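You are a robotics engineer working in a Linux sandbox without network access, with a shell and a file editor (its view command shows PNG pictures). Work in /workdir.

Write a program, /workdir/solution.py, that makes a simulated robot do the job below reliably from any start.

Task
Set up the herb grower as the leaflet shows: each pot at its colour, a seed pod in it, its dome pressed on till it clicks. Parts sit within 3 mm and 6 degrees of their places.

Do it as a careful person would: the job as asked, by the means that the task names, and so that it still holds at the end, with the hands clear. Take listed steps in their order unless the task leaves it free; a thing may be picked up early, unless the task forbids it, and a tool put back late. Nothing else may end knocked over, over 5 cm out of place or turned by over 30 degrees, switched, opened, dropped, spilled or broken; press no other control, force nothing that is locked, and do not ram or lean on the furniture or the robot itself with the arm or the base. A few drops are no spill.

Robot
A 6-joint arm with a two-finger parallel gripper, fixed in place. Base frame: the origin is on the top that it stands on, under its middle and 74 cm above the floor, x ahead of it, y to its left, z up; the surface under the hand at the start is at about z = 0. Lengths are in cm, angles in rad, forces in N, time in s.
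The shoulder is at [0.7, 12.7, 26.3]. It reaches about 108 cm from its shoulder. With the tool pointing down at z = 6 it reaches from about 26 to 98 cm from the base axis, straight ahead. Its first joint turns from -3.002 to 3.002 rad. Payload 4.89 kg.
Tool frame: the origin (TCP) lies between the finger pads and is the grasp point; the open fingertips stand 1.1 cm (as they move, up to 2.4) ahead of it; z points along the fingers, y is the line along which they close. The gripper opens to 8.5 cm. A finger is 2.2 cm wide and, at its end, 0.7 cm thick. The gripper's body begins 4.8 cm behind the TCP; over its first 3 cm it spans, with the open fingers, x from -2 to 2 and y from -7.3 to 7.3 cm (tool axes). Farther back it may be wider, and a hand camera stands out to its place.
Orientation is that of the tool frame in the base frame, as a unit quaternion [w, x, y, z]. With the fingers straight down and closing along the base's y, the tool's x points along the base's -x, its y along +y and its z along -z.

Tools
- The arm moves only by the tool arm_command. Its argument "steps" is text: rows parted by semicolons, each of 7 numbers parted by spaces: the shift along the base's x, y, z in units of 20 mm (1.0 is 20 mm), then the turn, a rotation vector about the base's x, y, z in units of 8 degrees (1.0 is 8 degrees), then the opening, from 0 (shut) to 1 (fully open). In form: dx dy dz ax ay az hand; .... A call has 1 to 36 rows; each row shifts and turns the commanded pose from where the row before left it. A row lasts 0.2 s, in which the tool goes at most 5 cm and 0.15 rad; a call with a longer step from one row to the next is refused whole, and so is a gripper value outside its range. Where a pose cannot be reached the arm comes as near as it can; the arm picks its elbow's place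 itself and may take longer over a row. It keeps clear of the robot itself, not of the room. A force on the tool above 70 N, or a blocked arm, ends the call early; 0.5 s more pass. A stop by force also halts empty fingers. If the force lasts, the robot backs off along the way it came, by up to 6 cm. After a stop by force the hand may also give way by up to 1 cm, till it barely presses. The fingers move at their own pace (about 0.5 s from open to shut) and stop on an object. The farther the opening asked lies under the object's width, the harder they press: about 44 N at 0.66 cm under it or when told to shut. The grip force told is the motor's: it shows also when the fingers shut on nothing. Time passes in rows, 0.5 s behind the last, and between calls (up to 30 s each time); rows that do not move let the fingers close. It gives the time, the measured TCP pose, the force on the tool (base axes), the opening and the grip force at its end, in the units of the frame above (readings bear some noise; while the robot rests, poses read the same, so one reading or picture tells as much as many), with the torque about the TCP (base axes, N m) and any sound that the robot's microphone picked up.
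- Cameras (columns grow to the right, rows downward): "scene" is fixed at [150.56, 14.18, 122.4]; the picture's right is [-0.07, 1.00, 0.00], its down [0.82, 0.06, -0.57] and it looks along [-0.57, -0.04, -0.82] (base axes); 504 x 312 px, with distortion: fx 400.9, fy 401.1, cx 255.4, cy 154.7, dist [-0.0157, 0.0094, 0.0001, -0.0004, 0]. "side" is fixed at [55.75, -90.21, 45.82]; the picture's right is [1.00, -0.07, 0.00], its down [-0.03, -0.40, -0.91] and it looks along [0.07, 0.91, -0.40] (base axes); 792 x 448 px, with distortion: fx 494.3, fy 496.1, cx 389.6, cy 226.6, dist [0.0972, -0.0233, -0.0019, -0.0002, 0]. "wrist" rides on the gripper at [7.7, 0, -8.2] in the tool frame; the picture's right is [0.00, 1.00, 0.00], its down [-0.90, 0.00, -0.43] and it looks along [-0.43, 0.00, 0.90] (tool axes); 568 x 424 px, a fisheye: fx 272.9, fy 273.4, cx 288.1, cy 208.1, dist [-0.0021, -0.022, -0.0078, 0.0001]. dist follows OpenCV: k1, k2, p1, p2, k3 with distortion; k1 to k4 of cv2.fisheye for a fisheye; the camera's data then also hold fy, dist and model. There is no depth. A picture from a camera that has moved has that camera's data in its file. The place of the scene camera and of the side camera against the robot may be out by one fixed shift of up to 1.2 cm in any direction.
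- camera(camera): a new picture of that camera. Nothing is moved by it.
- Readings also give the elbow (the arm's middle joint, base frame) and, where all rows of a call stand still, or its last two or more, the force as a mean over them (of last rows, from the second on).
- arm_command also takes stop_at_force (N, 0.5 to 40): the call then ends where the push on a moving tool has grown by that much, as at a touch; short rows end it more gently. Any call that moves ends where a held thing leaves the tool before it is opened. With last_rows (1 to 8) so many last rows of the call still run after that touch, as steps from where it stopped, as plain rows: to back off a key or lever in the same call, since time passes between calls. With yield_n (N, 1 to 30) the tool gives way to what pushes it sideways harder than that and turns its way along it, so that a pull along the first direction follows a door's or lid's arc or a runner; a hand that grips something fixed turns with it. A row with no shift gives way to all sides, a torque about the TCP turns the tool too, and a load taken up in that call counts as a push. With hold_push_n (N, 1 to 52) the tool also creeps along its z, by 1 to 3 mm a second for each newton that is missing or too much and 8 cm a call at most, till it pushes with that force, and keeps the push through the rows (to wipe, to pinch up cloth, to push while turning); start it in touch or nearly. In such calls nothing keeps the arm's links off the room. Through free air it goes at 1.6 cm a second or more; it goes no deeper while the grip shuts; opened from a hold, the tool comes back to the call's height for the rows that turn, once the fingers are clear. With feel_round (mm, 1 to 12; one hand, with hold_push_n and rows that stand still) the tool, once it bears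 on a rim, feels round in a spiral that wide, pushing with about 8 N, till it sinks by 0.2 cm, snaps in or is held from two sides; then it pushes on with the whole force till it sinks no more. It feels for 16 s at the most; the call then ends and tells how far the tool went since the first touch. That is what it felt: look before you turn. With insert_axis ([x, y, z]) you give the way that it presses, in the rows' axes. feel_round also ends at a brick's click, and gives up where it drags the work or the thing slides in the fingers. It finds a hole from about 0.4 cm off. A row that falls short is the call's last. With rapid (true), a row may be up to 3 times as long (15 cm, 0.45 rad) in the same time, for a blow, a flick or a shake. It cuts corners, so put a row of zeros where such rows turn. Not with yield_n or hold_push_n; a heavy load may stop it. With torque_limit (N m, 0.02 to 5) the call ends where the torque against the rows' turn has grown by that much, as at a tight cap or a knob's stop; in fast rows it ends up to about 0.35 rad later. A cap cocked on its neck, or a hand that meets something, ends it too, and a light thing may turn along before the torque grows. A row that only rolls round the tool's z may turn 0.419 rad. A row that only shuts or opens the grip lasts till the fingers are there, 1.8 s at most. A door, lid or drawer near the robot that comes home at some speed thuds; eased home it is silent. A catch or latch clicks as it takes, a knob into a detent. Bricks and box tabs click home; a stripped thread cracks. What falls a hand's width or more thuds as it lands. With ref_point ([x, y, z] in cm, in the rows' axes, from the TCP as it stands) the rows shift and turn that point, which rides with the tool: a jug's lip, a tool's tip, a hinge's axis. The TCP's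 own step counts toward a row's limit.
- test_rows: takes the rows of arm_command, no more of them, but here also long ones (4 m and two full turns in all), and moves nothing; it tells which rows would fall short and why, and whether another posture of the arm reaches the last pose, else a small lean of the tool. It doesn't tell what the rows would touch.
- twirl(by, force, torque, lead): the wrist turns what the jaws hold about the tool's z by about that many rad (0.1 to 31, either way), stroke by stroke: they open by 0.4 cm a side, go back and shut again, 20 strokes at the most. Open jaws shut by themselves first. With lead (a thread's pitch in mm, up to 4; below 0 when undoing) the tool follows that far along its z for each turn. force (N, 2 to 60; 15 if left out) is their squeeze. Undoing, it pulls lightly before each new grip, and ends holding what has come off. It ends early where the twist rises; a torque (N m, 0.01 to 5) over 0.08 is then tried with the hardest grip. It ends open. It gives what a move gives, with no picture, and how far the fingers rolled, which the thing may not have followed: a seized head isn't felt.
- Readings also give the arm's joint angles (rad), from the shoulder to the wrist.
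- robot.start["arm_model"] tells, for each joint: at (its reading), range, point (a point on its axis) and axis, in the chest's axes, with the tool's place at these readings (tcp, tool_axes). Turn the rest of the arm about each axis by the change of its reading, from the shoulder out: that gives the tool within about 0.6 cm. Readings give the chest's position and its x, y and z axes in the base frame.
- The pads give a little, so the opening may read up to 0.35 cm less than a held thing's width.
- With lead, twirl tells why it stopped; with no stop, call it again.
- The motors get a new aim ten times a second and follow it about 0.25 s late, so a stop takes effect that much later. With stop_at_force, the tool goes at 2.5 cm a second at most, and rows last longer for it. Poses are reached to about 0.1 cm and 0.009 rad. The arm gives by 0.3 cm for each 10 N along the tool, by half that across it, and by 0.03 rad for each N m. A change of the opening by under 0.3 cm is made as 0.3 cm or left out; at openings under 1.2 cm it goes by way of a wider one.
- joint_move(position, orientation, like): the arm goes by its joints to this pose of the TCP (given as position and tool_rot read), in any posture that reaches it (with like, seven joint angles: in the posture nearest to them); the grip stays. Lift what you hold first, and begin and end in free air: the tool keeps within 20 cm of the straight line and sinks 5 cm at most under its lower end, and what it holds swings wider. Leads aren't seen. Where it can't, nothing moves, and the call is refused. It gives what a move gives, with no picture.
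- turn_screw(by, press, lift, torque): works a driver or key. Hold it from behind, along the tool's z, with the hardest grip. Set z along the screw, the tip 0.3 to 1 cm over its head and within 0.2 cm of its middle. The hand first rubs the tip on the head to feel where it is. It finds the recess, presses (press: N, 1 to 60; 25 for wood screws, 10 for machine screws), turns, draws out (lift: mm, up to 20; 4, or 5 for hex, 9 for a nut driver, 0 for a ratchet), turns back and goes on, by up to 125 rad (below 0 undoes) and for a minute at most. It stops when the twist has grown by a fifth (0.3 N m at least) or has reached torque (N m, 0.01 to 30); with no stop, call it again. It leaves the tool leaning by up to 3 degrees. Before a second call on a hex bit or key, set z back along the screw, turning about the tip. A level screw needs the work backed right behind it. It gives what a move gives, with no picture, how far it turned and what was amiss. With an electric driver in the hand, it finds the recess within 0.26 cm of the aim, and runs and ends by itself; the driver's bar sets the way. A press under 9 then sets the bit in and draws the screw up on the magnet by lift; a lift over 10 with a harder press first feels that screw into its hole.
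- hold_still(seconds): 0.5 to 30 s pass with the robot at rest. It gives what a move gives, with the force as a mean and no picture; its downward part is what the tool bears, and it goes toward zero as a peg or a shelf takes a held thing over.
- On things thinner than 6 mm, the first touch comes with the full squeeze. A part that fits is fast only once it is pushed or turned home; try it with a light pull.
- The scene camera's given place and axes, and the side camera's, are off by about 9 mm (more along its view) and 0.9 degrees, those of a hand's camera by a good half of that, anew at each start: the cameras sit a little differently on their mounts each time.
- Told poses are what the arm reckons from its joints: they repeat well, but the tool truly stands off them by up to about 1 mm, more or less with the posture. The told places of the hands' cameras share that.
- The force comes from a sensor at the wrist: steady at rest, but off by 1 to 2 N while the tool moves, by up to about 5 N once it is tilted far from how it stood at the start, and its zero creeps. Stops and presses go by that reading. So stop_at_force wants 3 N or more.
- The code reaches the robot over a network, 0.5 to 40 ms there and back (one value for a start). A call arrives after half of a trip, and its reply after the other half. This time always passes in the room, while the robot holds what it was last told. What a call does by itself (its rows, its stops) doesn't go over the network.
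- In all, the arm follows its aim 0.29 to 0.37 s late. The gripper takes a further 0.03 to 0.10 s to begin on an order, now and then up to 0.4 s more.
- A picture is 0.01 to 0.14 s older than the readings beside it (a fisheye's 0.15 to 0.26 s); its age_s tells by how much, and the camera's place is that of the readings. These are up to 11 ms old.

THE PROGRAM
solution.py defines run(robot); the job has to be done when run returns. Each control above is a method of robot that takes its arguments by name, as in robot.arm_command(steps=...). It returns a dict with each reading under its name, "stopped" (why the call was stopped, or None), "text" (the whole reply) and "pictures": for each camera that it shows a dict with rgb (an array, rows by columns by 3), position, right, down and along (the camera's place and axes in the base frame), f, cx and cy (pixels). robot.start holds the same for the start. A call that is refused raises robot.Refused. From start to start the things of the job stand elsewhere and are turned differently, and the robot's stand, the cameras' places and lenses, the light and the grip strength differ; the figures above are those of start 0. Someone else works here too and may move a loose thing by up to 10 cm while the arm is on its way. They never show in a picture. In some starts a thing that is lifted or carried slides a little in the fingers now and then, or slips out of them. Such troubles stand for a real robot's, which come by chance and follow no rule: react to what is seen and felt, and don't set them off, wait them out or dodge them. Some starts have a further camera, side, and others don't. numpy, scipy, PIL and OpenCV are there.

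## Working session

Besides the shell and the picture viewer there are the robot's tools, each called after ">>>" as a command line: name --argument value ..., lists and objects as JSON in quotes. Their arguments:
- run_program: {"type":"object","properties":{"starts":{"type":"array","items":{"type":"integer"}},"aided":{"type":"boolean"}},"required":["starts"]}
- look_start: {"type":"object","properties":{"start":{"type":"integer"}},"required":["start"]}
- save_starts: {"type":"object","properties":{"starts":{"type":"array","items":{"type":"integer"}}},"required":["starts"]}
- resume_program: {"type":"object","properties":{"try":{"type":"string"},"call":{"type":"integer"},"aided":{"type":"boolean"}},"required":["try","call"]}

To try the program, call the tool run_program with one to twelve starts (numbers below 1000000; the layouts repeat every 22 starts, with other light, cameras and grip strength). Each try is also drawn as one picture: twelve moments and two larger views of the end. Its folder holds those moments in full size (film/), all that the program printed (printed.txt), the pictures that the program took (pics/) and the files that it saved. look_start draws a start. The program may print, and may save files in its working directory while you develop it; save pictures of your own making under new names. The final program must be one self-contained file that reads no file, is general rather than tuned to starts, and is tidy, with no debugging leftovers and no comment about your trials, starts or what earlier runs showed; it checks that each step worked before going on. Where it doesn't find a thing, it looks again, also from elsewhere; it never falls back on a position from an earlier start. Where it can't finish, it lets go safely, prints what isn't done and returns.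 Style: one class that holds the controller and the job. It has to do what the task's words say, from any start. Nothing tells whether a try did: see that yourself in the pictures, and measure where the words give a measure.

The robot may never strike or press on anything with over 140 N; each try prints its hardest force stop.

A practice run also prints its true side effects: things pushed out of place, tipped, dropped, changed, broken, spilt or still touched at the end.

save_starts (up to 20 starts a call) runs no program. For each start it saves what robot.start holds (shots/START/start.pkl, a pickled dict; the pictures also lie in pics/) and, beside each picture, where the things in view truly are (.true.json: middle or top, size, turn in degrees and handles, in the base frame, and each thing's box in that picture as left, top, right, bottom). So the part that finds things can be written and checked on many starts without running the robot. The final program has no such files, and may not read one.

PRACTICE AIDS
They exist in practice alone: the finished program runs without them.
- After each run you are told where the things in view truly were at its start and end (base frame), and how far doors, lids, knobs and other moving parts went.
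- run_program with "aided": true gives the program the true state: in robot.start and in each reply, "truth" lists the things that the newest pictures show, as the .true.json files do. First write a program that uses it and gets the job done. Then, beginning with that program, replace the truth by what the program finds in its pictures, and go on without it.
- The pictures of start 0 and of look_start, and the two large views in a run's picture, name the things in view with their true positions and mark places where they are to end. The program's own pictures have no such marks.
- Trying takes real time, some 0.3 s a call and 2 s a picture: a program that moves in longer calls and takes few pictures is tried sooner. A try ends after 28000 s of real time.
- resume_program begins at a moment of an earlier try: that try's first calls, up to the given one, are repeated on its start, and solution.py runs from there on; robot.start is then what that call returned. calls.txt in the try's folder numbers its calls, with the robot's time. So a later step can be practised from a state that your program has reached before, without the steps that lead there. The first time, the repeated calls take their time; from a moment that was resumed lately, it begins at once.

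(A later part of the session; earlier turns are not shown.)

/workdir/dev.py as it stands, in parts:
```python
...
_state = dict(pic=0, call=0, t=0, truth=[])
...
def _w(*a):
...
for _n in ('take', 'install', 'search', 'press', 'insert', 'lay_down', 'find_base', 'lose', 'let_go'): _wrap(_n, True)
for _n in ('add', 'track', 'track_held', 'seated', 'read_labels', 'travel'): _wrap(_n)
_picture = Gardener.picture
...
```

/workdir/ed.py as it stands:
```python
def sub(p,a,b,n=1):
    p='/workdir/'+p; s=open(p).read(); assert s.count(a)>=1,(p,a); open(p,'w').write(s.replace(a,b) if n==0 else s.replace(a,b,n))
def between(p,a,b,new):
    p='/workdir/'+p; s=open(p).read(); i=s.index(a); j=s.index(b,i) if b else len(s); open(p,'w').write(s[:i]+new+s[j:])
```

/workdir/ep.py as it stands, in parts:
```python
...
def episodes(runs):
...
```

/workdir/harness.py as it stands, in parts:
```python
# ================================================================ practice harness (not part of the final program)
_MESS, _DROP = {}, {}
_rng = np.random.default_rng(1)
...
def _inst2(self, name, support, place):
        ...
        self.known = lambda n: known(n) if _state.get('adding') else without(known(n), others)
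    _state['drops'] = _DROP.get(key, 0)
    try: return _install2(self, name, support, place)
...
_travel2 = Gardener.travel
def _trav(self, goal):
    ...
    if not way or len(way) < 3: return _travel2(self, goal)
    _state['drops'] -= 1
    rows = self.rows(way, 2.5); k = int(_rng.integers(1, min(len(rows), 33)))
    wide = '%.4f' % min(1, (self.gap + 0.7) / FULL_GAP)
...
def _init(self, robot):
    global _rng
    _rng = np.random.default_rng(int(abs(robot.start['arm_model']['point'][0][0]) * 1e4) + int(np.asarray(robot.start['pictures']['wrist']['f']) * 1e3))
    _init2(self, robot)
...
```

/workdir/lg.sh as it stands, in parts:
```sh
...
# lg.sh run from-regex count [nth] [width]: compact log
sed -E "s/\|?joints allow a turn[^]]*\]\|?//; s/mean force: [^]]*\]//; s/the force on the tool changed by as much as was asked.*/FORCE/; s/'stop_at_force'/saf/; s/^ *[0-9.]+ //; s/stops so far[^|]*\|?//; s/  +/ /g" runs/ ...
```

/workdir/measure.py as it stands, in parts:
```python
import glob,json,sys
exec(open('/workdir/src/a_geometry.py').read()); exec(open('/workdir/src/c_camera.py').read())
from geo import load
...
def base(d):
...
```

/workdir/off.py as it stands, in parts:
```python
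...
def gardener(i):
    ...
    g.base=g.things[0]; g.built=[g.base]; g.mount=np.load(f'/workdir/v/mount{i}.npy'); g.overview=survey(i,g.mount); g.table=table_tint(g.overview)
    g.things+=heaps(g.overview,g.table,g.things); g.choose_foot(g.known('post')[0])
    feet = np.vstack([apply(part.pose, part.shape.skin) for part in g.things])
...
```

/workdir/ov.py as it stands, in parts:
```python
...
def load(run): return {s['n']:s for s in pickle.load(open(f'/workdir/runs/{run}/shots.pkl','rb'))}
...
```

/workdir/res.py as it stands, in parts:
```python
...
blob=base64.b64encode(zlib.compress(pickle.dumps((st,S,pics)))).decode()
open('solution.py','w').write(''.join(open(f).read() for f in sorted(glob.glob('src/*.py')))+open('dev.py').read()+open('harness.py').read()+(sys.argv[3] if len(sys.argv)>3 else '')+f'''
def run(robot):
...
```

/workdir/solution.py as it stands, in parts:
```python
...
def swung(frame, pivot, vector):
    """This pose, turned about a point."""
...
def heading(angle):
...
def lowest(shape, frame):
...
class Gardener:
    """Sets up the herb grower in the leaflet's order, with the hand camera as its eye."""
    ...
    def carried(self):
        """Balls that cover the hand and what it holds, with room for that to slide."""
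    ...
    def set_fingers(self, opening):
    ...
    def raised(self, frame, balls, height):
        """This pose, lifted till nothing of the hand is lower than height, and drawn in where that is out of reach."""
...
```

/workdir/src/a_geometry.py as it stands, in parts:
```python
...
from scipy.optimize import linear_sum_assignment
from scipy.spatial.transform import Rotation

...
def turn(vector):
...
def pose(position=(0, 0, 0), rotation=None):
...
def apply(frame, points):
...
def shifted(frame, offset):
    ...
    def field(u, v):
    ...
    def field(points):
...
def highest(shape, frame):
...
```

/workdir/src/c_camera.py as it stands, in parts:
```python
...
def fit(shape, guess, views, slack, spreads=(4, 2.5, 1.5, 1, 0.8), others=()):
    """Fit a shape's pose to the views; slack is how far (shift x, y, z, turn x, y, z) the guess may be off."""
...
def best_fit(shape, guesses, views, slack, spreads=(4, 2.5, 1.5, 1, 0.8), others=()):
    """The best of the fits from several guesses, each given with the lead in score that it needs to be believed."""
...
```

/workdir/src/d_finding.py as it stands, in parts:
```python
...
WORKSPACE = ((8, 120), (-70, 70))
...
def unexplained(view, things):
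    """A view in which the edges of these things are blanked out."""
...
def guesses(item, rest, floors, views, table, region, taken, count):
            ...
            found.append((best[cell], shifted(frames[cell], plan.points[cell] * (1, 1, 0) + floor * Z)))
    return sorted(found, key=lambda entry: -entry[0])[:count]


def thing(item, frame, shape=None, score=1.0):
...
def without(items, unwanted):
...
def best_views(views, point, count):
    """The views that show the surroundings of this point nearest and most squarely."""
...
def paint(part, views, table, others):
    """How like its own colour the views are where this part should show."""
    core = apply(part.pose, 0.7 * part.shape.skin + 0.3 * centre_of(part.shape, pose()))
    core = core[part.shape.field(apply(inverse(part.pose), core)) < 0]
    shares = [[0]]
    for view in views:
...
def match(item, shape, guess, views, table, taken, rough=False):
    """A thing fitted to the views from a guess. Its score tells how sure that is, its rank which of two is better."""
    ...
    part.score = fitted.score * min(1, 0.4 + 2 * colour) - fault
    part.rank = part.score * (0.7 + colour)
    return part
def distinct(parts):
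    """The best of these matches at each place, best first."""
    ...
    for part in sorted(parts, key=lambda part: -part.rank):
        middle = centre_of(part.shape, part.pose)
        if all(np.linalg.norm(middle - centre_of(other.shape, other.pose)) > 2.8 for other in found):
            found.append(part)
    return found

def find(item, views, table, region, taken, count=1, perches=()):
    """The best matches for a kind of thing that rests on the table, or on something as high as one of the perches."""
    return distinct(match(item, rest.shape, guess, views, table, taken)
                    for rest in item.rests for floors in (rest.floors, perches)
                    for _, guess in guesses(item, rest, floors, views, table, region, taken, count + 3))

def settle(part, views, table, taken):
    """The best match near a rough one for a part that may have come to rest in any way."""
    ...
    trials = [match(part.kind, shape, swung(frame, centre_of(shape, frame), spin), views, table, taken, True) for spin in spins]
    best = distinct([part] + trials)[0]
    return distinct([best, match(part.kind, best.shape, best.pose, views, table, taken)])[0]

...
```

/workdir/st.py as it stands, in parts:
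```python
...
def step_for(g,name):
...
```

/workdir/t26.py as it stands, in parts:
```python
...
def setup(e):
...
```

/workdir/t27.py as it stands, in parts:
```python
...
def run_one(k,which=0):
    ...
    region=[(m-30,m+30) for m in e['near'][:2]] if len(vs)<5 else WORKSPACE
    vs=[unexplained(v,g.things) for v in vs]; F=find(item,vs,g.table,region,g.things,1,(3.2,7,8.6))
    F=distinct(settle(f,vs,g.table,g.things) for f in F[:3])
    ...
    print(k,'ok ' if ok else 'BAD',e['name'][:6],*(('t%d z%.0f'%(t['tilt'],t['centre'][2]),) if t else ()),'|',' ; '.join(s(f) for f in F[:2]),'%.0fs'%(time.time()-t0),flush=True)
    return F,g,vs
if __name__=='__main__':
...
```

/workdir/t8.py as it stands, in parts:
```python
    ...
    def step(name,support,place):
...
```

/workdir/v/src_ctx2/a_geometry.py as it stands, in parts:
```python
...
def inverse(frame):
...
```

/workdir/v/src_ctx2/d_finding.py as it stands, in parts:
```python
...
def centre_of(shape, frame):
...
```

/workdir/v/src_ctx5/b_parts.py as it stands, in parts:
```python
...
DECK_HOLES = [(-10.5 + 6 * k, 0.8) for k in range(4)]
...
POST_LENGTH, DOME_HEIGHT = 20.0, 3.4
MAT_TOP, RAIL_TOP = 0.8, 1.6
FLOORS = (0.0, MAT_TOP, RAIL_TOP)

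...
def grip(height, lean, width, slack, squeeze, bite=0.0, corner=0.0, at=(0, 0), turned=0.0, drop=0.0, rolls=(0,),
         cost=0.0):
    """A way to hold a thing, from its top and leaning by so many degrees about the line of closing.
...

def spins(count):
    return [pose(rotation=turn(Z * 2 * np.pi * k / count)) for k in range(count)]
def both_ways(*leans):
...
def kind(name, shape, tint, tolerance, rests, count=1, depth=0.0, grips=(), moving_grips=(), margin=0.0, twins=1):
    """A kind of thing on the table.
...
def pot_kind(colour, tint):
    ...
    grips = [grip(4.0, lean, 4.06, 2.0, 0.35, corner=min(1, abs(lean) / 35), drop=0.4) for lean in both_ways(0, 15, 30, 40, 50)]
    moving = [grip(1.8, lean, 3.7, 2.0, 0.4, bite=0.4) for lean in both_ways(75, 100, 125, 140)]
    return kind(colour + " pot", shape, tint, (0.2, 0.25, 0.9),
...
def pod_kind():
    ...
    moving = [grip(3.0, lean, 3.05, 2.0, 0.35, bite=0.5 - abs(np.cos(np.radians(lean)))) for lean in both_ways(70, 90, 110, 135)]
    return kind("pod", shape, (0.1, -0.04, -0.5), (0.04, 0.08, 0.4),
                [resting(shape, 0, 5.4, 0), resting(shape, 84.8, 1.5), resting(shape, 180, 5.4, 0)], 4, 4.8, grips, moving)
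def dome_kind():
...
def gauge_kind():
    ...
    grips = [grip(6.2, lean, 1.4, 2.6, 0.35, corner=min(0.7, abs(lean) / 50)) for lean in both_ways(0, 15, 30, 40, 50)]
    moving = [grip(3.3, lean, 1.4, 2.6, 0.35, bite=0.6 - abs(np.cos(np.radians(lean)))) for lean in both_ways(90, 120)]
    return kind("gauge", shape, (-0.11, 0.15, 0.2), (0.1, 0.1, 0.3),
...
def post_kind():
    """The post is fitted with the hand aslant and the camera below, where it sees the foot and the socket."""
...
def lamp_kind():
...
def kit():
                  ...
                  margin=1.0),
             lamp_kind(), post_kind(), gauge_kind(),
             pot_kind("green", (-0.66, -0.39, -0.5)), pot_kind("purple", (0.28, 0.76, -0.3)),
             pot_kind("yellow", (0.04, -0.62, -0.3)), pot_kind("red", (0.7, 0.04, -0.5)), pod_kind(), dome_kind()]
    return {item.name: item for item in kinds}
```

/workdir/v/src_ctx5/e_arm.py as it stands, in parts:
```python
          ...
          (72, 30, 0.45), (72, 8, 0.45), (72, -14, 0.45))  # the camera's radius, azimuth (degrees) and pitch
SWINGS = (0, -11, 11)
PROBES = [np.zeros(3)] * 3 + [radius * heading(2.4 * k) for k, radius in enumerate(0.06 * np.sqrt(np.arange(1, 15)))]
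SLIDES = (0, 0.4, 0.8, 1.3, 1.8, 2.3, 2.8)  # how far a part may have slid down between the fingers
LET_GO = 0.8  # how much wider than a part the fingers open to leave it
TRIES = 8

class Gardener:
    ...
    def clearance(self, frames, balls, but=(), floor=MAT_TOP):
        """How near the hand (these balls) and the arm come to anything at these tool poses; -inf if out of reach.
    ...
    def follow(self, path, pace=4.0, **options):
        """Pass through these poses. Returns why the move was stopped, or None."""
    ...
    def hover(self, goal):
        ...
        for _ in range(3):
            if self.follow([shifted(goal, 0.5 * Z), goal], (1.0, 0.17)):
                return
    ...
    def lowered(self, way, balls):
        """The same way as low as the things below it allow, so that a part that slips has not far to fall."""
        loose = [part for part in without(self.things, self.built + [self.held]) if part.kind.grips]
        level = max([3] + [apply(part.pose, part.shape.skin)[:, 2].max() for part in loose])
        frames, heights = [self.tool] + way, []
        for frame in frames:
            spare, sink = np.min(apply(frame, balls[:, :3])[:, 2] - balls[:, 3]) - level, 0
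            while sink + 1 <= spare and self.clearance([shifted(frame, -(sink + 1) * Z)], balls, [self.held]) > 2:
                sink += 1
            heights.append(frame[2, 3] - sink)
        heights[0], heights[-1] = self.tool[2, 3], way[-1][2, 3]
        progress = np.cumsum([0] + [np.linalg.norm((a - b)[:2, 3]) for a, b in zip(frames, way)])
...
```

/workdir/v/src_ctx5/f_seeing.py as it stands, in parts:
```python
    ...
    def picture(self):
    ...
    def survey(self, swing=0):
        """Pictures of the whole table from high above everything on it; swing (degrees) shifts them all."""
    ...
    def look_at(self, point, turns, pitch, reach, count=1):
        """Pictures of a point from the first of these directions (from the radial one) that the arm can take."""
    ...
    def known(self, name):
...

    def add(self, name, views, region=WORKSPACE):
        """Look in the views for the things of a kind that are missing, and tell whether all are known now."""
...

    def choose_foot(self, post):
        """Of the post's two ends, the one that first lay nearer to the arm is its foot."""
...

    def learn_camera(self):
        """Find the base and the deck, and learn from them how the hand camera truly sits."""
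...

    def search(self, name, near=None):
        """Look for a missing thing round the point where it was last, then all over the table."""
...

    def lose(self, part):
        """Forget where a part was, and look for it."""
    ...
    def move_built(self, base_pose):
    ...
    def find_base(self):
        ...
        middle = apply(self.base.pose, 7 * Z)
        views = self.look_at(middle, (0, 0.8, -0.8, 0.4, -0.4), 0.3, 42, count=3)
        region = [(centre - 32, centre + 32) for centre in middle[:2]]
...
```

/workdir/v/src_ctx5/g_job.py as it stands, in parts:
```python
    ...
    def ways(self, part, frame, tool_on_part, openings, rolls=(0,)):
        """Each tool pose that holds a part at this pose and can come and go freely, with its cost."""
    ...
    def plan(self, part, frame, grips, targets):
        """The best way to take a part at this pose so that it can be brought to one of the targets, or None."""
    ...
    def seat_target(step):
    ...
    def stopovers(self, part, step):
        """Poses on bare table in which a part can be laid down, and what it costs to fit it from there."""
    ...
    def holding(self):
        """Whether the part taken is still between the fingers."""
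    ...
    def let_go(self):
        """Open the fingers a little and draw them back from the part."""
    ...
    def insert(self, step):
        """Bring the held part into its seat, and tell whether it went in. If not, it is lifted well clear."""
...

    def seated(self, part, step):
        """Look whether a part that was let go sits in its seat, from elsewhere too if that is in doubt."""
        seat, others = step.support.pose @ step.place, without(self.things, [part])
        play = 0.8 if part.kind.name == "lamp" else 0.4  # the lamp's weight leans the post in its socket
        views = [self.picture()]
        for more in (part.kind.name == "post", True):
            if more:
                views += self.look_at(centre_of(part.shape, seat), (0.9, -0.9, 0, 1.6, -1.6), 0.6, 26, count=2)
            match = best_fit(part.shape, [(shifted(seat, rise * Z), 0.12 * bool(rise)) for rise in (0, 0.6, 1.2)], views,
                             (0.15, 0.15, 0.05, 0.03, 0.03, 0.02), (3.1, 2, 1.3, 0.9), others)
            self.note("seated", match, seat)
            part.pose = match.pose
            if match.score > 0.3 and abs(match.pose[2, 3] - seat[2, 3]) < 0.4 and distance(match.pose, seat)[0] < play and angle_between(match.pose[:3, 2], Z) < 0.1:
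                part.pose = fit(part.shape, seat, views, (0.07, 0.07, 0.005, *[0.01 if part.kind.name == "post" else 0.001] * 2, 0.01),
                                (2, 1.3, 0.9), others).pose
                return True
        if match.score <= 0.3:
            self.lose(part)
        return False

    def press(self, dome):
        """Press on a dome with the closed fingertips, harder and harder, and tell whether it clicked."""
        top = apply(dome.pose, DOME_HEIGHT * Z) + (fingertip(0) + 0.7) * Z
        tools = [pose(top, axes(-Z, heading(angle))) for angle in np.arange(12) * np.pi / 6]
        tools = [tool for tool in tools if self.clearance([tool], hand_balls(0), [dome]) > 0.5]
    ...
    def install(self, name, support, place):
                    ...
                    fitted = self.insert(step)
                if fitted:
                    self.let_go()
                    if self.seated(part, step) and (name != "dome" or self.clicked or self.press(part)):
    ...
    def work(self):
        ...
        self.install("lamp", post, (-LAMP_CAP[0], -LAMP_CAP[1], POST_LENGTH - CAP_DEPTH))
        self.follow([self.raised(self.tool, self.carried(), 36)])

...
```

```bash
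cd /workdir && python3 - <<'EOF'
from ed import *
sub('src/d_finding.py','''    core = apply(part.pose, 0.7 * part.shape.skin + 0.3 * centre_of(part.shape, pose()))
    core = core[part.shape.field(apply(inverse(part.pose), core)) < 0]
''','''    middle = centre_of(part.shape, pose())
    core = np.vstack([middle + (part.shape.skin - middle) * scale for scale in (0.6, (0.8, 0.8, 0.92))])
    core = apply(part.pose, core[part.shape.field(core) < 0])
''')
EOF
python3 t29.py $(ls runs | grep ^018 | head -6); python3 t23.py $(ls runs | grep -E '^0(18|21)'); grep "note seated" runs/021_start333/log.txt | head -2;  grep "note seated" runs/021_start330/log.txt | tail -3; ./lg.sh 021_start339 '>> install' 2000 1 200 | grep -B8 -A6 "stopped" | cut -c1-190 | head -30
```

```text
deck 6 e [0.8  0.81 0.84 0.89] p [0.29 0.34 0.42 0.43]
dome 25 e [0.33 0.37 0.61 0.7 ] p [0.41 0.64 0.79 0.88]
dome empty 18 e [0.22 0.32 0.4  0.53] p [0. 0. 0. 0.]
gauge 6 e [0.33 0.39 0.54 0.58] p [0.27 0.42 0.59 0.62]
lamp 5 e [0.15 0.16 0.22 0.23] p [0.25 0.33 0.48 0.51]
pod 24 e [0.28 0.3  0.53 0.66] p [0.44 0.55 0.73 0.85]
pod empty 18 e [0.14 0.17 0.29 0.47] p [0. 0. 0. 0.]
post 5 e [0.47 0.53 0.61 0.66] p [0.   0.   0.03 0.62]
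pot 18 e [0.52 0.6  0.67 0.71] p [0.27 0.3  0.41 0.82]
pot empty 12 e [0.18 0.18 0.21 0.23] p [0.   0.   0.01 0.07]
yellow 6 e [0.45 0.51 0.63 0.7 ] p [0.15 0.15 0.16 0.19]
deck 21 score,horiz,dz,tilt  min [ 0.39  0.01 -0.03  0.1 ] med [0.87 0.06 0.01 0.3 ] max [0.9  0.17 0.02 0.6 ]
gauge 15 score,horiz,dz,tilt  min [0.39 0.01 0.   0.1 ] med [0.6  0.04 0.   0.6 ] max [0.66 0.07 0.01 1.1 ]
pot 71 score,horiz,dz,tilt  min [ 0.18  0.   -0.02  0.  ] med [0.68 0.05 0.   0.5 ] max [0.76 0.12 0.01 1.7 ]
pod 70 score,horiz,dz,tilt  min [ 0.46  0.01 -0.01  0.  ] med [0.62 0.05 0.   0.7 ] max [0.8  0.11 0.6  1.4 ]
dome 79 score,horiz,dz,tilt  min [0.39 0.02 0.   0.1 ] med [0.68 0.09 0.01 0.4 ] max [0.78 0.18 0.62 1.3 ]
post 14 score,horiz,dz,tilt  min [ 0.59  0.   -0.02  0.  ] med [0.66 0.06 0.   0.25] max [0.72 0.1  0.04 0.4 ]
lamp 15 score,horiz,dz,tilt  min [ 0.48  0.22 -0.06  0.4 ] med [ 0.58  0.31 -0.01  1.1 ] max [0.74 0.41 1.18 3.4 ]
 266.3 c170   note seated fit0.39<50.35 3.41 6.21 tilt0.3 yaw148.1> <50.50 3.34 6.20 tilt0.0 yaw148.0>
 570.8 c376   note seated fit0.53<53.87 0.44 3.43 tilt1.4 yaw148.2> <53.94 0.42 3.42 tilt0.0 yaw148.2>
1269.7 c780   note seated fit0.68<53.83 5.19 7.33 tilt0.6 yaw45.7> <53.72 5.19 7.32 tilt0.0 yaw45.7>
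1409.0 c869   note seated fit0.68<62.26 13.80 7.33 tilt0.1 yaw45.6> <62.25 13.78 7.32 tilt0.0 yaw45.6>
1592.2 c978   note seated fit0.59<53.05 12.03 3.52 tilt0.2 yaw45.4> <53.04 11.97 3.50 tilt0.0 yaw45.4>
c77 note held fit0.91<50.32 13.16 7.84 tilt0.4 yaw-121.5> <50.32 13.19 7.83 tilt0.4 yaw-121.5>
c77 track_held pic22 (0,0.40,0.80,1.30,..7) -> None TRUE[50.4, 13.1, 8.2] y-122.0 t0 err[-0.08 0.05 0.04] in_hand<-0.87 1.58 2.52 tilt179.8 yaw90.0>
c77 note base fit0.68<51.53 12.36 0.00 tilt0.0 yaw-121.8>
c77 note seat fit0.67<51.53 12.36 0.00 tilt0.0 yaw-121.8>
c78 . 4 [51.82 14.00 10.09] F [-0.10 0.30 -0.70] gap 2.55 24.90 
c79 . 4 [51.80 14.06 10.14] F [-0.30 0.70 -1.30] gap 2.55 25.20 
c80 . 4 [51.87 14.06 10.05] F [-0.30 0.30 -1.20] gap 2.55 25.00 
c81 . 12 {saf: 4} [51.88 14.04 8.78] F [-0.60 1.00 -0.30] gap 2.55 24.60 
c82 . 6 {saf: 10} [51.84 14.04 8.78] F [-0.40 0.90 0.10] gap 2.55 24.80 stopped in row 5: FORCE
c82 note height 0.07 [0.00 0.00 0.00]
c83 . 2 [51.84 14.05 8.78] F [-0.40 0.90 -0.20] gap 3.52 0.00 
c84 . 4 [51.81 14.05 14.79] F [-0.40 0.70 -0.10] gap 3.52 0.10 
c86 note seated fit0.86<50.26 13.20 6.21 tilt0.2 yaw-121.6> <50.26 13.15 6.20 tilt0.0 yaw-121.8>
c86 seated deck<50.26 13.21 6.20 tilt0.0 yaw-121.5> deck -> True TRUE[50.4, 13.1, 6.6] y-122.0 t0 err[-0.14 0.11 0.00]
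c86 >> install gauge deck<50.26 13.21 6.20 tilt0.0 yaw-121.5> (12.20,-0.80,-4.15)
--
c133 track gauge<77.02 2.30 0.70 tilt84.2 yaw82.4> (pic34) -> True TRUE[77.5, 6.7, 1.1] y173.0 t85 err[0.04 0.15 0.07]
c134 . 10 {saf: 5} [77.31 5.07 5.88] F [0.00 1.00 0.40] gap 4.00 0.10 
c136 track gauge<77.02 2.28 0.69 tilt84.2 yaw83.4> (pic34,pic35) -> True TRUE[77.5, 6.7, 1.1] y173.0 t85 err[0.03 0.13 0.06]
c137 . 11 {saf: 5} [77.34 5.35 2.82] F [0.10 0.40 0.00] gap 4.00 0.10 
c138 . 2 [77.33 5.36 2.82] F [-0.20 0.80 0.30] gap 1.36 19.30 
c139 . 7 [77.34 5.35 8.24] F [0.10 0.40 -1.00] gap 1.36 19.60 
c139 >> lay_down (R,R,R,R,..9)
c140 . 12 [70.79 2.98 5.83] F [-0.10 0.40 -0.10] gap 1.36 19.20 
c141 . 22 {saf: 4} [70.83 2.90 2.85] F [1.00 0.60 0.80] gap 1.36 20.00 stopped in row 19: FORCE
c142 . 2 [70.83 2.90 2.84] F [0.20 0.60 -0.20] gap 2.23 0.10 
c143 . 4 [70.83 2.43 8.76] F [0.00 0.70 -0.90] gap 2.23 0.10 
c143 >> lose gauge<70.83 -0.22 0.78 tilt85.3 yaw-92.0>
c143 >> search gauge [70.84 4.36 1.16]
c144 . 16 [66.48 4.55 27.23] F [0.10 -0.10 -0.10] gap 2.23 0.10 
```

```bash
cd /workdir && grep -n "stopped" runs/021_start339/log.txt | grep -v "changed by as much" | cut -c1-330; n=$(grep -n "stopped" runs/021_start339/log.txt | grep -v "changed by as much" | head -1 | cut -d: -f1); sed -n "$((n-14)),$((n+3))p" runs/021_start339/log.txt | sed -E 's/\|?joints allow[^]]*\]//; s/^ *[0-9.]+ //; s/  +/ /g' | cut -c1-170
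```

```text
491: 676.5 c403     . 7  [48.79 6.01 15.19] F [1.60 0.10 6.00] gap 3.91 5.40 stops so far: 1, the hardest at 106 N|stopped in row 7: the force on the tool passed its limit at 106 N (the readings are from after the stop); the commanded pose is now the measured one
c395 take -> True 
c395 >> insert red pot
c396 . 36 [48.31 5.99 20.38] F [0.20 0.30 -0.10] gap 4.00 8.70 
c397 . 3 [48.07 6.21 18.29] F [-0.20 0.60 -0.10] gap 4.00 8.80 
c397 travel <48.10 6.17 18.25 tilt130.0 yaw163.6> -> True 
c399 note held fit0.65<47.12 6.55 11.98 tilt0.4 yaw-16.4> <47.07 6.53 12.01 tilt0.3 yaw-16.4>
c399 track_held pic100 (0,0.40,0.80,1.30,..7) -> None TRUE[47.0, 6.5, 14.6] y-7.0 t1 err[0.12 0.02 -0.02] in_hand<-4.16 0.03 4.81 tilt129.9 yaw-180.0>
c399 note base fit0.80<51.70 12.42 0.00 tilt0.0 yaw-121.8>
c399 note seat fit0.61<50.42 13.28 6.20 tilt0.0 yaw-121.6>
c400 . 10 {'stop_at_force': 4} [48.19 6.20 17.51] F [0.00 0.20 -0.20] gap 4.00 8.40 stopped in row 5: the force on the tool changed by as much as was asked; the commanded
c402 note held fit0.47<47.23 6.47 11.24 tilt0.3 yaw-16.4> <47.24 6.49 11.25 tilt0.2 yaw-16.4>
c402 track_held pic101 (0,0.40,0.80,1.30,..7) -> None TRUE[47.0, 6.5, 14.0] y-7.0 t6 err[0.24 -0.04 -0.16] in_hand<-4.16 0.01 4.82 tilt129.9 yaw-180.0>
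c402 note base fit0.82<51.71 12.44 0.00 tilt0.0 yaw-121.8>
c402 note seat fit0.57<50.43 13.31 6.20 tilt0.0 yaw-121.6>
c403 . 7 [48.79 6.01 15.19] F [1.60 0.10 6.00] gap 3.91 5.40 stops so far: 1, the hardest at 106 N|stopped in row 7: the force on the tool passed its limit at 106 N (the 
c404 . 24 {'stop_at_force': 4} [48.83 6.01 15.23] F [0.70 0.30 1.30] gap 3.91 5.90 stops so far: 1, the hardest at 106 N|stopped in row 4: the force on the tool changed b
c404 note height 5.53 [0.00 0.00 0.00]
c405 . 2 [48.76 6.02 15.77] F [-0.30 0.40 -0.60] gap 3.91 5.80 stops so far: 1, the hardest at 106 N
```

```bash
cd /workdir && cat > /tmp/e4.py <<'EOF'
import sys; sys.path.insert(0,'/workdir')
from ed import *
sub('src/b_parts.py','''             lamp_kind(), post_kind(), gauge_kind(),
             pot_kind("green", (-0.66, -0.39, -0.5)), pot_kind("purple", (0.28, 0.76, -0.3)),
             pot_kind("yellow", (0.04, -0.62, -0.3)), pot_kind("red", (0.7, 0.04, -0.5)), pod_kind(), dome_kind()]''',
'''             lamp_kind(), post_kind(), pot_kind("green", (-0.66, -0.39, -0.5)), pot_kind("purple", (0.28, 0.76, -0.3)),
             pot_kind("yellow", (0.04, -0.62, -0.3)), pot_kind("red", (0.7, 0.04, -0.5)), pod_kind(), dome_kind(),
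             gauge_kind()]''')
sub('src/b_parts.py','FLOORS = (0.0, MAT_TOP, RAIL_TOP)','''FLOORS = (0.0, MAT_TOP, RAIL_TOP, 7.0)
PERCHES = (3.2, 7.0, 8.6)  # a part may fall on the lamp or into a hole, on the base or the deck, or on a pot''')
sub('src/d_finding.py','''    return distinct(match(item, rest.shape, guess, views, table, taken)
                    for rest in item.rests for floors in (rest.floors, perches)
                    for _, guess in guesses(item, rest, floors, views, table, region, taken, count + 3))''',
'''    return distinct(match(item, rest.shape, guess, views, table, taken)
                    for rest in item.rests for floors in (rest.floors, perches)
                    for guess in guesses(item, rest, floors, views, table, region, taken, count + 5))''')
sub('src/d_finding.py','''    return sorted(found, key=lambda entry: -entry[0])[:count]''','''    return [frame for _, frame in sorted(found, key=lambda entry: -entry[0])[:count]]''')
sub('src/d_finding.py','''    part.rank = part.score * (0.7 + colour)''','''    part.rank = part.score * (0.7 + colour) * (0.9 if fitted.pose[2, 2] < -0.7 else 1)''')
between('src/f_seeing.py','    def add(self','    def choose_foot','''    def add(self, name, views):
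        """Look in the views for the things of a kind that are missing, and tell whether all are known now."""
        item = self.kinds[name]
        missing = item.count - len(self.known(name))
        if missing:
            views = [unexplained(view, self.things) for view in views]
            for part in find(item, views, self.table, WORKSPACE, self.things, missing)[:missing]:
                if part.score > 0.36:
                    self.note_down(part)
        return len(self.known(name)) == item.count

    def note_down(self, part):
        """Of the post's two ends, the one that first lay nearer to the arm is its foot."""
        self.things.append(part)
        if part.kind.name == "post":
            if self.post_axis is None:
                self.post_axis = centre_of(part.shape, part.pose) - self.shoulder
            if part.pose[:3, 2] @ self.post_axis < 0:
                part.pose = part.pose @ pose(POST_LENGTH * Z, turn(X * np.pi))

''')
between('src/f_seeing.py','    def choose_foot','    def learn_camera','')
between('src/f_seeing.py','    def search(self','    def lose(self','''    def spot(self, name, views, region):
        """Look in the views for a part that may lie anywhere, check the likely places from near by, and tell whether
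        it was found."""
        scene = self.table, self.things
        views = [unexplained(view, self.things) for view in views]
        rough = find(self.kinds[name], views, self.table, region, self.things, perches=PERCHES)
        for part in distinct(settle(part, views, *scene) for part in rough[:3]):
            if part.score > 0.27:
                close = self.look_at(centre_of(part.shape, part.pose), AROUND, 0.45, 20 + part.shape.reach, count=3)
                self.note("rough", part, part.score)
                part = settle(part, [unexplained(view, self.things) for view in close] + views, *scene)
                self.note("close", part, part.score, part.terms)
                if part.score > 0.36:
                    self.note_down(part)
                    return True
        return False

    def search(self, name, last=None):
        """Look for a missing part round the point where it was last, then all over the table."""
        if last is not None:
            views = self.look_at(last * (1, 1, 0), AROUND, 0.3, 38, count=3)
            if views and self.spot(name, views, [(middle - 30, middle + 30) for middle in last[:2]]):
                return
        for swing in SWINGS:
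            if self.spot(name, self.survey(swing), WORKSPACE):
                return

''')
sub('src/e_arm.py','SWINGS = (0, -11, 11)\n','SWINGS = (0, -11, 11)\nAROUND = (0, 1.2, -1.2, 0.7, -0.7, 1.7, -1.7, 0.35, -0.35)  # directions to look from, turned from the radial one\n')
sub('src/f_seeing.py','views = self.look_at(middle, (0, 0.8, -0.8, 0.4, -0.4), 0.3, 42, count=3)','views = self.look_at(middle, AROUND, 0.3, 42, count=3)')
sub('src/e_arm.py','if self.follow([shifted(goal, 0.5 * Z), goal], (1.0, 0.17)):','if self.follow([shifted(goal, 0.5 * Z), goal], (0.5, 0.17), stop_at_force=6):')
between('src/e_arm.py','''        loose = [part for part in without(self.things, self.built + [self.held])''','''            while sink''','''        loose = [part for part in without(self.things, self.built + [self.held]) if part.kind.grips]
        frames, heights = [self.tool] + way, []
        for frame in frames:
            hand = apply(frame, balls[:, :3])
            low = hand[hand[:, 2] < hand[:, 2].min() + 6, :2]
            level = max([2] + [highest(part.shape, part.pose) for part in loose
                               if cdist(low, apply(part.pose, part.shape.skin)[:, :2]).min() < NUDGED + 2])
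            spare, sink = np.min(hand[:, 2] - balls[:, 3]) - level, 0
''')
sub('src/e_arm.py','self.clearance([shifted(frame, -(sink + 1) * Z)], balls, [self.held]) > 2:','self.clearance([shifted(frame, -(sink + 1) * Z)], balls, [self.held]) > 1.2:')
sub('src/e_arm.py','TRIES = 8','NUDGED = 10  # how far someone else may have moved a loose part\nTRIES = 8')
sub('src/a_geometry.py','from scipy.spatial.transform','from scipy.spatial.distance import cdist\nfrom scipy.spatial.transform')
between('src/g_job.py','    def seated(self','    def press(self','''    def seated(self, part, step):
        """Look whether a part that has left the hand sits in its seat, from elsewhere too if that is in doubt."""
        name, seat, others = part.kind.name, step.support.pose @ step.place, without(self.things, [part])
        play = 0.8 if name == "lamp" else 0.4  # the lamp's weight leans the post in its socket
        guesses = [(shifted(seat, rise * Z), 0.12 * bool(rise)) for rise in (0, 0.6, 1.2)]
        views = [self.picture()]
        for more in (name == "post", True):
            if more:
                views += self.look_at(centre_of(part.shape, seat), AROUND[1:], 0.6, 26, count=2)
            found = best_fit(part.shape, guesses, views, (0.15, 0.15, 0.05, 0.03, 0.03, 0.02), (3.1, 2, 1.3, 0.9), others)
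            part.pose = found.pose
            self.note("seated", found, seat, paint(part, views, self.table, others))
            there = (found.score > 0.3 and paint(part, views, self.table, others) > 0.04 if part.shape.round
                     else found.score > (0.6 if name == "deck" else 0.4))
            offset = (found.pose - seat)[:3, 3]
            if there and abs(offset[2]) < 0.4 and np.linalg.norm(offset) < play and found.pose[2, 2] > 0.995:
                lean = 0.01 if name == "post" else 0.001
                part.pose = fit(part.shape, seat, views, (0.07, 0.07, 0.005, lean, lean, 0.01), (2, 1.3, 0.9), others).pose
                return True
        if not there:
            self.lose(part)
        return False

''')
sub('src/g_job.py','''                if fitted:
                    self.let_go()''','''                over_seat = np.linalg.norm((self.tool @ part.in_hand - support.pose @ step.place)[:2, 3]) < 2
                if fitted or (over_seat and not self.holding()):
                    self.let_go()''')
sub('dev.py',"for _n in ('add',","for _n in ('add', 'spot',")
sub('off.py','g.choose_foot(g.known(\'post\')[0])','p=g.known(\'post\')[0]; g.things=without(g.things,[p]); g.note_down(p)')
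sub('t27.py','(3.2,7,8.6)','PERCHES')
sub('t27.py','''    return F,g,vs''','''    if F: pickle.dump((F[0].pose,bool(ok)),open(f'v/ep/{k}.pkl','wb'))
    return F,g,vs''')
EOF
python3 /tmp/e4.py; mkdir -p v/ep; ./build.sh >/dev/null; python3 - <<'EOF' > v/list.txt
import pickle
E=pickle.load(open('/workdir/v/episodes.pkl','rb'))
print(' '.join(str(k) for k,e in enumerate(E) if e['true'] and e['true']['centre'][2]>0 and e['run'][:3]=='021'))
EOF
wc -w v/list.txt; (./par.sh t27.py $(cat v/list.txt) > v/t27.txt 2>&1 &) ; sleep 570; wc -l v/o1.txt v/o2.txt
```

```text
133 v/list.txt
  52 v/o1.txt
  51 v/o2.txt
 103 total
```

```bash
cd /workdir && sleep 170; cat v/o1.txt v/o2.txt | wc -l; cat v/o1.txt v/o2.txt | grep -v " ok " | sort -n | cut -c1-150; cat v/o1.txt v/o2.txt | grep " ok " | awk '{for(i=1;i<=NF;i++) if($i=="|"){s=substr($(i+1),1,4); if(s<0.45) print $1,$3,s}}' | tr '\n' ';'
cat > t30.py <<'EOF'
"""is there a plan for each found episode pose?"""
from t26 import *
import os
for k in map(int,sys.argv[1:]):
    if not os.path.exists(f'v/ep/{k}.pkl'): continue
    P,ok=pickle.load(open(f'v/ep/{k}.pkl','rb'))
    if not ok: continue
    e=E[k]; g,S=setup(e); name=e['name']; t0=time.time(); part=thing(g.kinds[name],P)
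    g.post_axis=np.array([1,1,0.]); g.note_down(part)
    try: step=step_for(g,name)
    except IndexError: continue
    r='direct' if g.plan(part,part.pose,part.kind.grips,[g.seat_target(step)]) else None
    if not r:
        T=g.stopovers(part,step); r='via' if g.plan(part,part.pose,part.kind.grips+part.kind.moving_grips,T) else 'NONE'
    takes=sum(bool(g.ways(part,part.pose,h.pose,(h.width,h.opening),h.rolls)) for h in part.kind.grips+part.kind.moving_grips) if r=='NONE' else ''
    print(k,name,e['true']['centre'],e['true']['tilt'],r,takes,'%.0fs'%(time.time()-t0),flush=True)
EOF
```

```text
133
47 BAD pod t0 z10 | 0.59(e0.60 p0.84 m0.4) @56,-0,3 ; 0.56(e0.56 p0.63 m0.4) d0.4 t1 9s
48 BAD pod t85 z1 | 0.64(e0.64 p0.83 m0.2) @55,-2,5 ; 0.65(e0.65 p0.65 m0.0) d0.1 t85 9s
55 BAD lamp t161 z1 | 0.59(e0.59 p0.77 m0.3) d1.9 t24 ; 0.35(e0.35 p0.36 m0.3) d5.4 t13 7s
56 BAD lamp t161 z1 | 0.78(e0.78 p0.37 m0.0) d2.1 t21 ; 0.34(e0.53 p0.22 m0.8) d5.0 t14 7s
57 BAD lamp t161 z1 | 0.42(e0.56 p0.17 m-0.2) d2.2 t21 ; 0.29(e0.42 p0.15 m0.2) d4.9 t3 8s
59 BAD gauge t18 z6 | 0.30(e0.30 p0.90 m0.4) @105,32,4 ; 0.25(e0.25 p0.92 m0.4) @108,33,2 9s
63 BAD red po t76 z2 | 0.48(e0.52 p0.73 m0.6) d3.6 t99 ; 0.45(e0.45 p0.56 m0.1) d0.1 t75 12s
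68 BAD post t90 z4 | 0.44(e0.44 p0.74 m0.1) @116,30,2 ; 0.37(e0.37 p0.33 m-0.4) @68,32,2 4s
79 BAD post t90 z4 | 0.57(e0.57 p0.93 m0.4) @113,32,2 ; 0.53(e0.53 p0.89 m-0.6) @110,31,4 4s
96 BAD gauge t0 z5 | 0.49(e0.49 p0.86 m-0.2) @101,50,5 ; 0.54(e0.54 p0.52 m-0.8) d0.2 t1 12s
126 BAD gauge t85 z1 | 0.32(e0.32 p0.83 m-0.5) @105,30,5 ; 0.30(e0.30 p0.68 m0.1) @85,6,2 10s
62 yellow 0.37;72 purple 0.43;38 gauge 0.43;
```

```bash
cd /workdir && python3 - <<'EOF'
from ed import *
sub('src/f_seeing.py','''        for part in distinct(settle(part, views, *scene) for part in rough[:3]):''','''        rough = [part for part in rough if np.linalg.norm((centre_of(part.shape, part.pose) - self.shoulder)[:2]) < REACH]
        for part in distinct(settle(part, views, *scene) for part in rough[:4]):''')
sub('src/e_arm.py','NUDGED = 10','REACH = 109  # how far from the first joint a part can still be taken\nNUDGED = 10')
EOF
timeout 575 ./par.sh t30.py $(cat v/list.txt) > /dev/null; cat v/o1.txt v/o2.txt | wc -l;  cat v/o1.txt v/o2.txt | grep -v "direct\|via" | sort -n; cat v/o1.txt v/o2.txt | awk '{print $(NF-1)}' | sort | uniq -c
```

```text
122
62 yellow pot [42.6, -14.9, 2.1] 75 NONE 7 3s
69 deck [65.6, 9.6, 0.4] 180 NONE 0 1s
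70 gauge [77.2, 30.2, 1.9] 85 NONE 0 2s
73 yellow pot [44.6, -17.1, 2.1] 76 NONE 11 3s
74 red pot [40.0, 9.6, 8.6] 127 NONE 6 2s
78 dome [46.8, -39.9, 2.5] 0 NONE 5 1s
81 gauge [105.4, 30.1, 1.1] 85 NONE 0 2s
84 yellow pot [45.5, -6.5, 9.6] 0 NONE 11 4s
85 red pot [59.3, 1.9, 9.6] 0 NONE 11 4s
97 gauge [64.6, 24.6, 1.1] 85 NONE 0 2s
98 green pot [61.5, 2.4, 2.1] 75 NONE 0 3s
100 yellow pot [54.3, 5.8, 11.2] 0 NONE 11 4s
101 red pot [60.2, -3.9, 2.6] 0 NONE 9 4s
115 red pot [46.0, 6.6, 8.6] 102 NONE 0 3s
130 yellow pot [42.6, -12.4, 9.1] 75 NONE 14 3s
131 red pot [59.0, -4.7, 2.1] 75 NONE 9 3s
145 green pot [49.5, -13.7, 2.1] 75 NONE 0 3s
147 yellow pot [75.4, -5.0, 2.1] 75 NONE 10 3s
148 yellow pot [77.1, -4.4, 2.1] 75 NONE 12 3s
149 red pot [54.1, -9.7, 2.1] 75 NONE 6 3s
150 red pot [70.7, -6.2, 2.1] 76 NONE 14 3s
162 gauge [69.7, 21.6, 1.1] 85 NONE 0 2s
      8 0
      1 10
      4 11
      1 12
      2 14
      1 5
      2 6
      1 7
      2 9
     75 direct
     25 via
```

```bash
cd /workdir && python3 - <<'EOF'
from ed import *
sub('src/b_parts.py','''    moving = [grip(3.3, lean, 1.4, 2.6, 0.35, bite=0.6 - abs(np.cos(np.radians(lean)))) for lean in both_ways(90, 120)]''',
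'''    moving = [grip(height, lean, 1.4, slack, 0.35, bite=0.5 - 1.1 * abs(np.cos(np.radians(lean))), cost=cost + extra)
              for height, cost in ((3.3, 0), (6.9, 0.3), (1.0, 1), (8.4, 1)) for slack, extra in ((2.4, 0), (1.0, 1))
              for lean in both_ways(45, 65, 90, 115, 135)]''')
sub('src/b_parts.py','''    moving = [grip(1.8, lean, 3.7, 2.0, 0.4, bite=0.4) for lean in both_ways(75, 100, 125, 140)]''',
'''    moving = [grip(height, lean, width, slack, 0.4, bite=0.4, cost=cost) for lean in both_ways(50, 75, 100, 125, 140, 165)
              for height, width, slack, cost in ((1.8, 3.7, 2.0, 0), (1.0, 3.5, 0.9, 1))]''')
sub('t30.py',"    try: step=step_for(g,name)","    try: step=step_for(g,name); step=step if 'pot' not in name else Record(**{**vars(step),'place':pose((*DECK_HOLES[['green','purple','yellow','red'].index(name.split()[0])],.8-3.58)),'rim':np.array((*DECK_HOLES[['green','purple','yellow','red'].index(name.split()[0])],.8))})")
EOF
./par.sh t30.py 62 70 73 74 78 81 84 85 97 98 100 101 115 130 131 145 147 149 162 | sort -n; python3 epv.py 70 97 98 145 162 115
```

```text
62 yellow pot [42.6, -14.9, 2.1] 75 direct  0s
70 gauge [77.2, 30.2, 1.9] 85 via  2s
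73 yellow pot [44.6, -17.1, 2.1] 76 direct  0s
74 red pot [40.0, 9.6, 8.6] 127 via  3s
78 dome [46.8, -39.9, 2.5] 0 NONE 5 1s
81 gauge [105.4, 30.1, 1.1] 85 NONE 0 2s
84 yellow pot [45.5, -6.5, 9.6] 0 direct  1s
85 red pot [59.3, 1.9, 9.6] 0 direct  1s
97 gauge [64.6, 24.6, 1.1] 85 NONE 0 2s
98 green pot [61.5, 2.4, 2.1] 75 NONE 0 3s
100 yellow pot [54.3, 5.8, 11.2] 0 direct  1s
101 red pot [60.2, -3.9, 2.6] 0 direct  1s
115 red pot [46.0, 6.6, 8.6] 102 via  3s
130 yellow pot [42.6, -12.4, 9.1] 75 direct  0s
131 red pot [59.0, -4.7, 2.1] 75 direct  0s
145 green pot [49.5, -13.7, 2.1] 75 via  3s
147 yellow pot [75.4, -5.0, 2.1] 75 direct  0s
149 red pot [54.1, -9.7, 2.1] 75 via  4s
162 gauge [69.7, 21.6, 1.1] 85 via  3s
```

View /workdir/v/a.png

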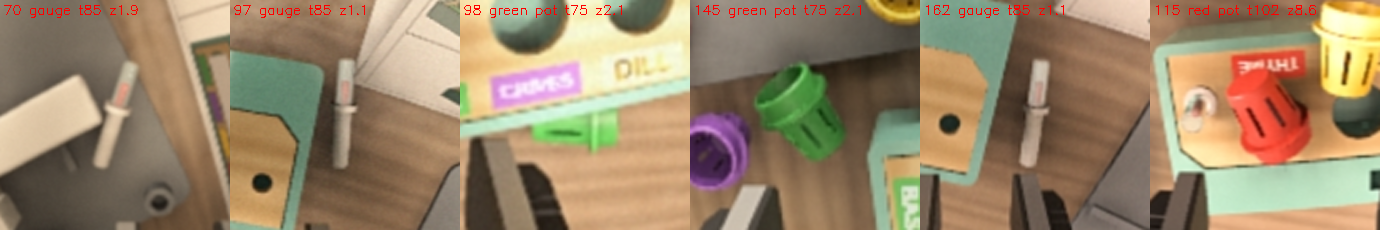

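```bash
cd /workdir && cat > /tmp/e5.py <<'EOF'
import sys; sys.path.insert(0,'/workdir')
from ed import *
sub('src/b_parts.py','''def spins(count):''','''def end_grip(length):
    """A way to take a thing that lies along a wall: by its two ends."""
    hold = grip(0, 0, length, 1.6, 0.35, bite=0.6, cost=2)
    hold.pose = pose(length / 2 * Z, turn(X * np.pi / 2)) @ hold.pose
    return hold


def spins(count):''')
sub('src/b_parts.py','''(1.0, 3.5, 0.9, 1))]''','''(1.0, 3.5, 0.9, 1))] + [end_grip(5.2)]''')
sub('src/b_parts.py','''    return kind("pod", shape''','''    moving.append(end_grip(5.4))
    return kind("pod", shape''')
sub('src/d_finding.py','''    best = distinct([part] + trials)[0]
''','''    best = distinct([match(part.kind, part.shape, frame, views, table, taken)] + trials)[0]
''')
sub('src/f_seeing.py','''                close = self.look_at(centre_of(part.shape, part.pose), AROUND, 0.45, 20 + part.shape.reach, count=3)
''','''                middle = centre_of(part.shape, part.pose)
                close = self.look_at(middle, AROUND, 0.45, 20 + part.shape.reach, count=3)
                close = [unexplained(view, self.things) for view in close] + best_views(views, middle, 3 - len(close))
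''')
sub('src/f_seeing.py','''settle(part, [unexplained(view, self.things) for view in close] + views, *scene)''','''settle(part, close, *scene)''')
between('src/g_job.py','''        self.follow([self.raised(self.tool, self.carried(), 36)])''',None,'''
    def leave(self):
        """Set down whatever is still held, and lift the hand clear."""
        if self.held:
            bottom = lowest(self.held.shape, self.tool @ self.held.in_hand)
            self.follow([shifted(self.tool, -bottom * Z)], 0.3, stop_at_force=4)
            self.let_go()
        self.follow([self.raised(self.tool, self.carried(), 36)])

    def not_done(self):
        """The parts that are not fitted yet."""
        fitted = [part.kind.name for part in self.built]
        return [name for name, item in self.kinds.items() if item.grips for _ in range(item.count - fitted.count(name))]

    def note(self, *words):
        pass


def run(robot):
    gardener = Gardener(robot)
    try:
        gardener.work()
        print("The herb grower is set up.")
    except (RuntimeError, ValueError, robot.Refused) as trouble:
        print(f"Stopped: {trouble}. Not fitted: {', '.join(gardener.not_done())}.")
    finally:
        gardener.leave()
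''')
sub('harness.py',"_MESS, _DROP = {}, {}","_MESS, _DROP, _SEAT, _SHIFT = {}, {}, 0, 0")
sub('harness.py',"    _state['drops'] = _DROP.get(key, 0)","""    _state['drops'] = int(_rng.random() < _DROP.get(key, 0)); _state['seat'] = _rng.random() < _SEAT and key != 'lamp'
    _state['shift'] = _rng.random() < _SHIFT; _state['skip'] = int(key == 'post' and _rng.random() < 0.5)""")
sub('harness.py',"    _state['drops'] -= 1\n","    if _state['skip']:\n        _state['skip'] = 0; return _travel2(self, goal)\n    _state['drops'] -= 1\n")
sub('harness.py',"""    _rng = np.random.default_rng(int(abs(robot.start['arm_model']['point'][0][0]) * 1e4) + int(np.asarray(robot.start['pictures']['wrist']['f']) * 1e3))""","""    _rng = np.random.default_rng(int(np.asarray(robot.start['pictures']['wrist']['rgb'], np.int64).sum()))""")
open('/workdir/harness.py','a').write('''_hover2 = Gardener.hover
def _hov(self, goal):
    _hover2(self, goal)
    if self.held and _state.get('seat'):
        _state['seat'] = False; keep = self.opening
        _w('DROP over seat', self.held.kind.name); self.set_fingers(self.gap + 0.7); self.set_fingers(keep)
Gardener.hover = _hov
_insert2 = Gardener.insert
def _ins(self, step):
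    if _state.get('shift') and not _state['drops']:
        _state['shift'] = False; off = _rng.uniform(0.7, 7) * heading(_rng.uniform(0, 7)); spin = _rng.uniform(-0.25, 0.25)
        _w('SHIFT', off, spin); self.move_built(shifted(swung(self.base.pose, self.base.pose[:3, 3], spin * Z), off))
    return _insert2(self, step)
Gardener.insert = _ins
''')
EOF
python3 /tmp/e5.py; python3 t30.py 98; ./build.sh; cat harness.py >> solution.py; echo "_DROP = dict(deck=.4, gauge=.8, pot=.55, pod=.25, dome=.4, post=.5, lamp=.3); _SEAT = .1; _SHIFT = .08; SWINGS = (0, -11); _state['limit'] = 1500" >> solution.py; python3 -m py_compile solution.py
```

```text
98 green pot [61.5, 2.4, 2.1] 75 via  3s
1750 solution.py
```

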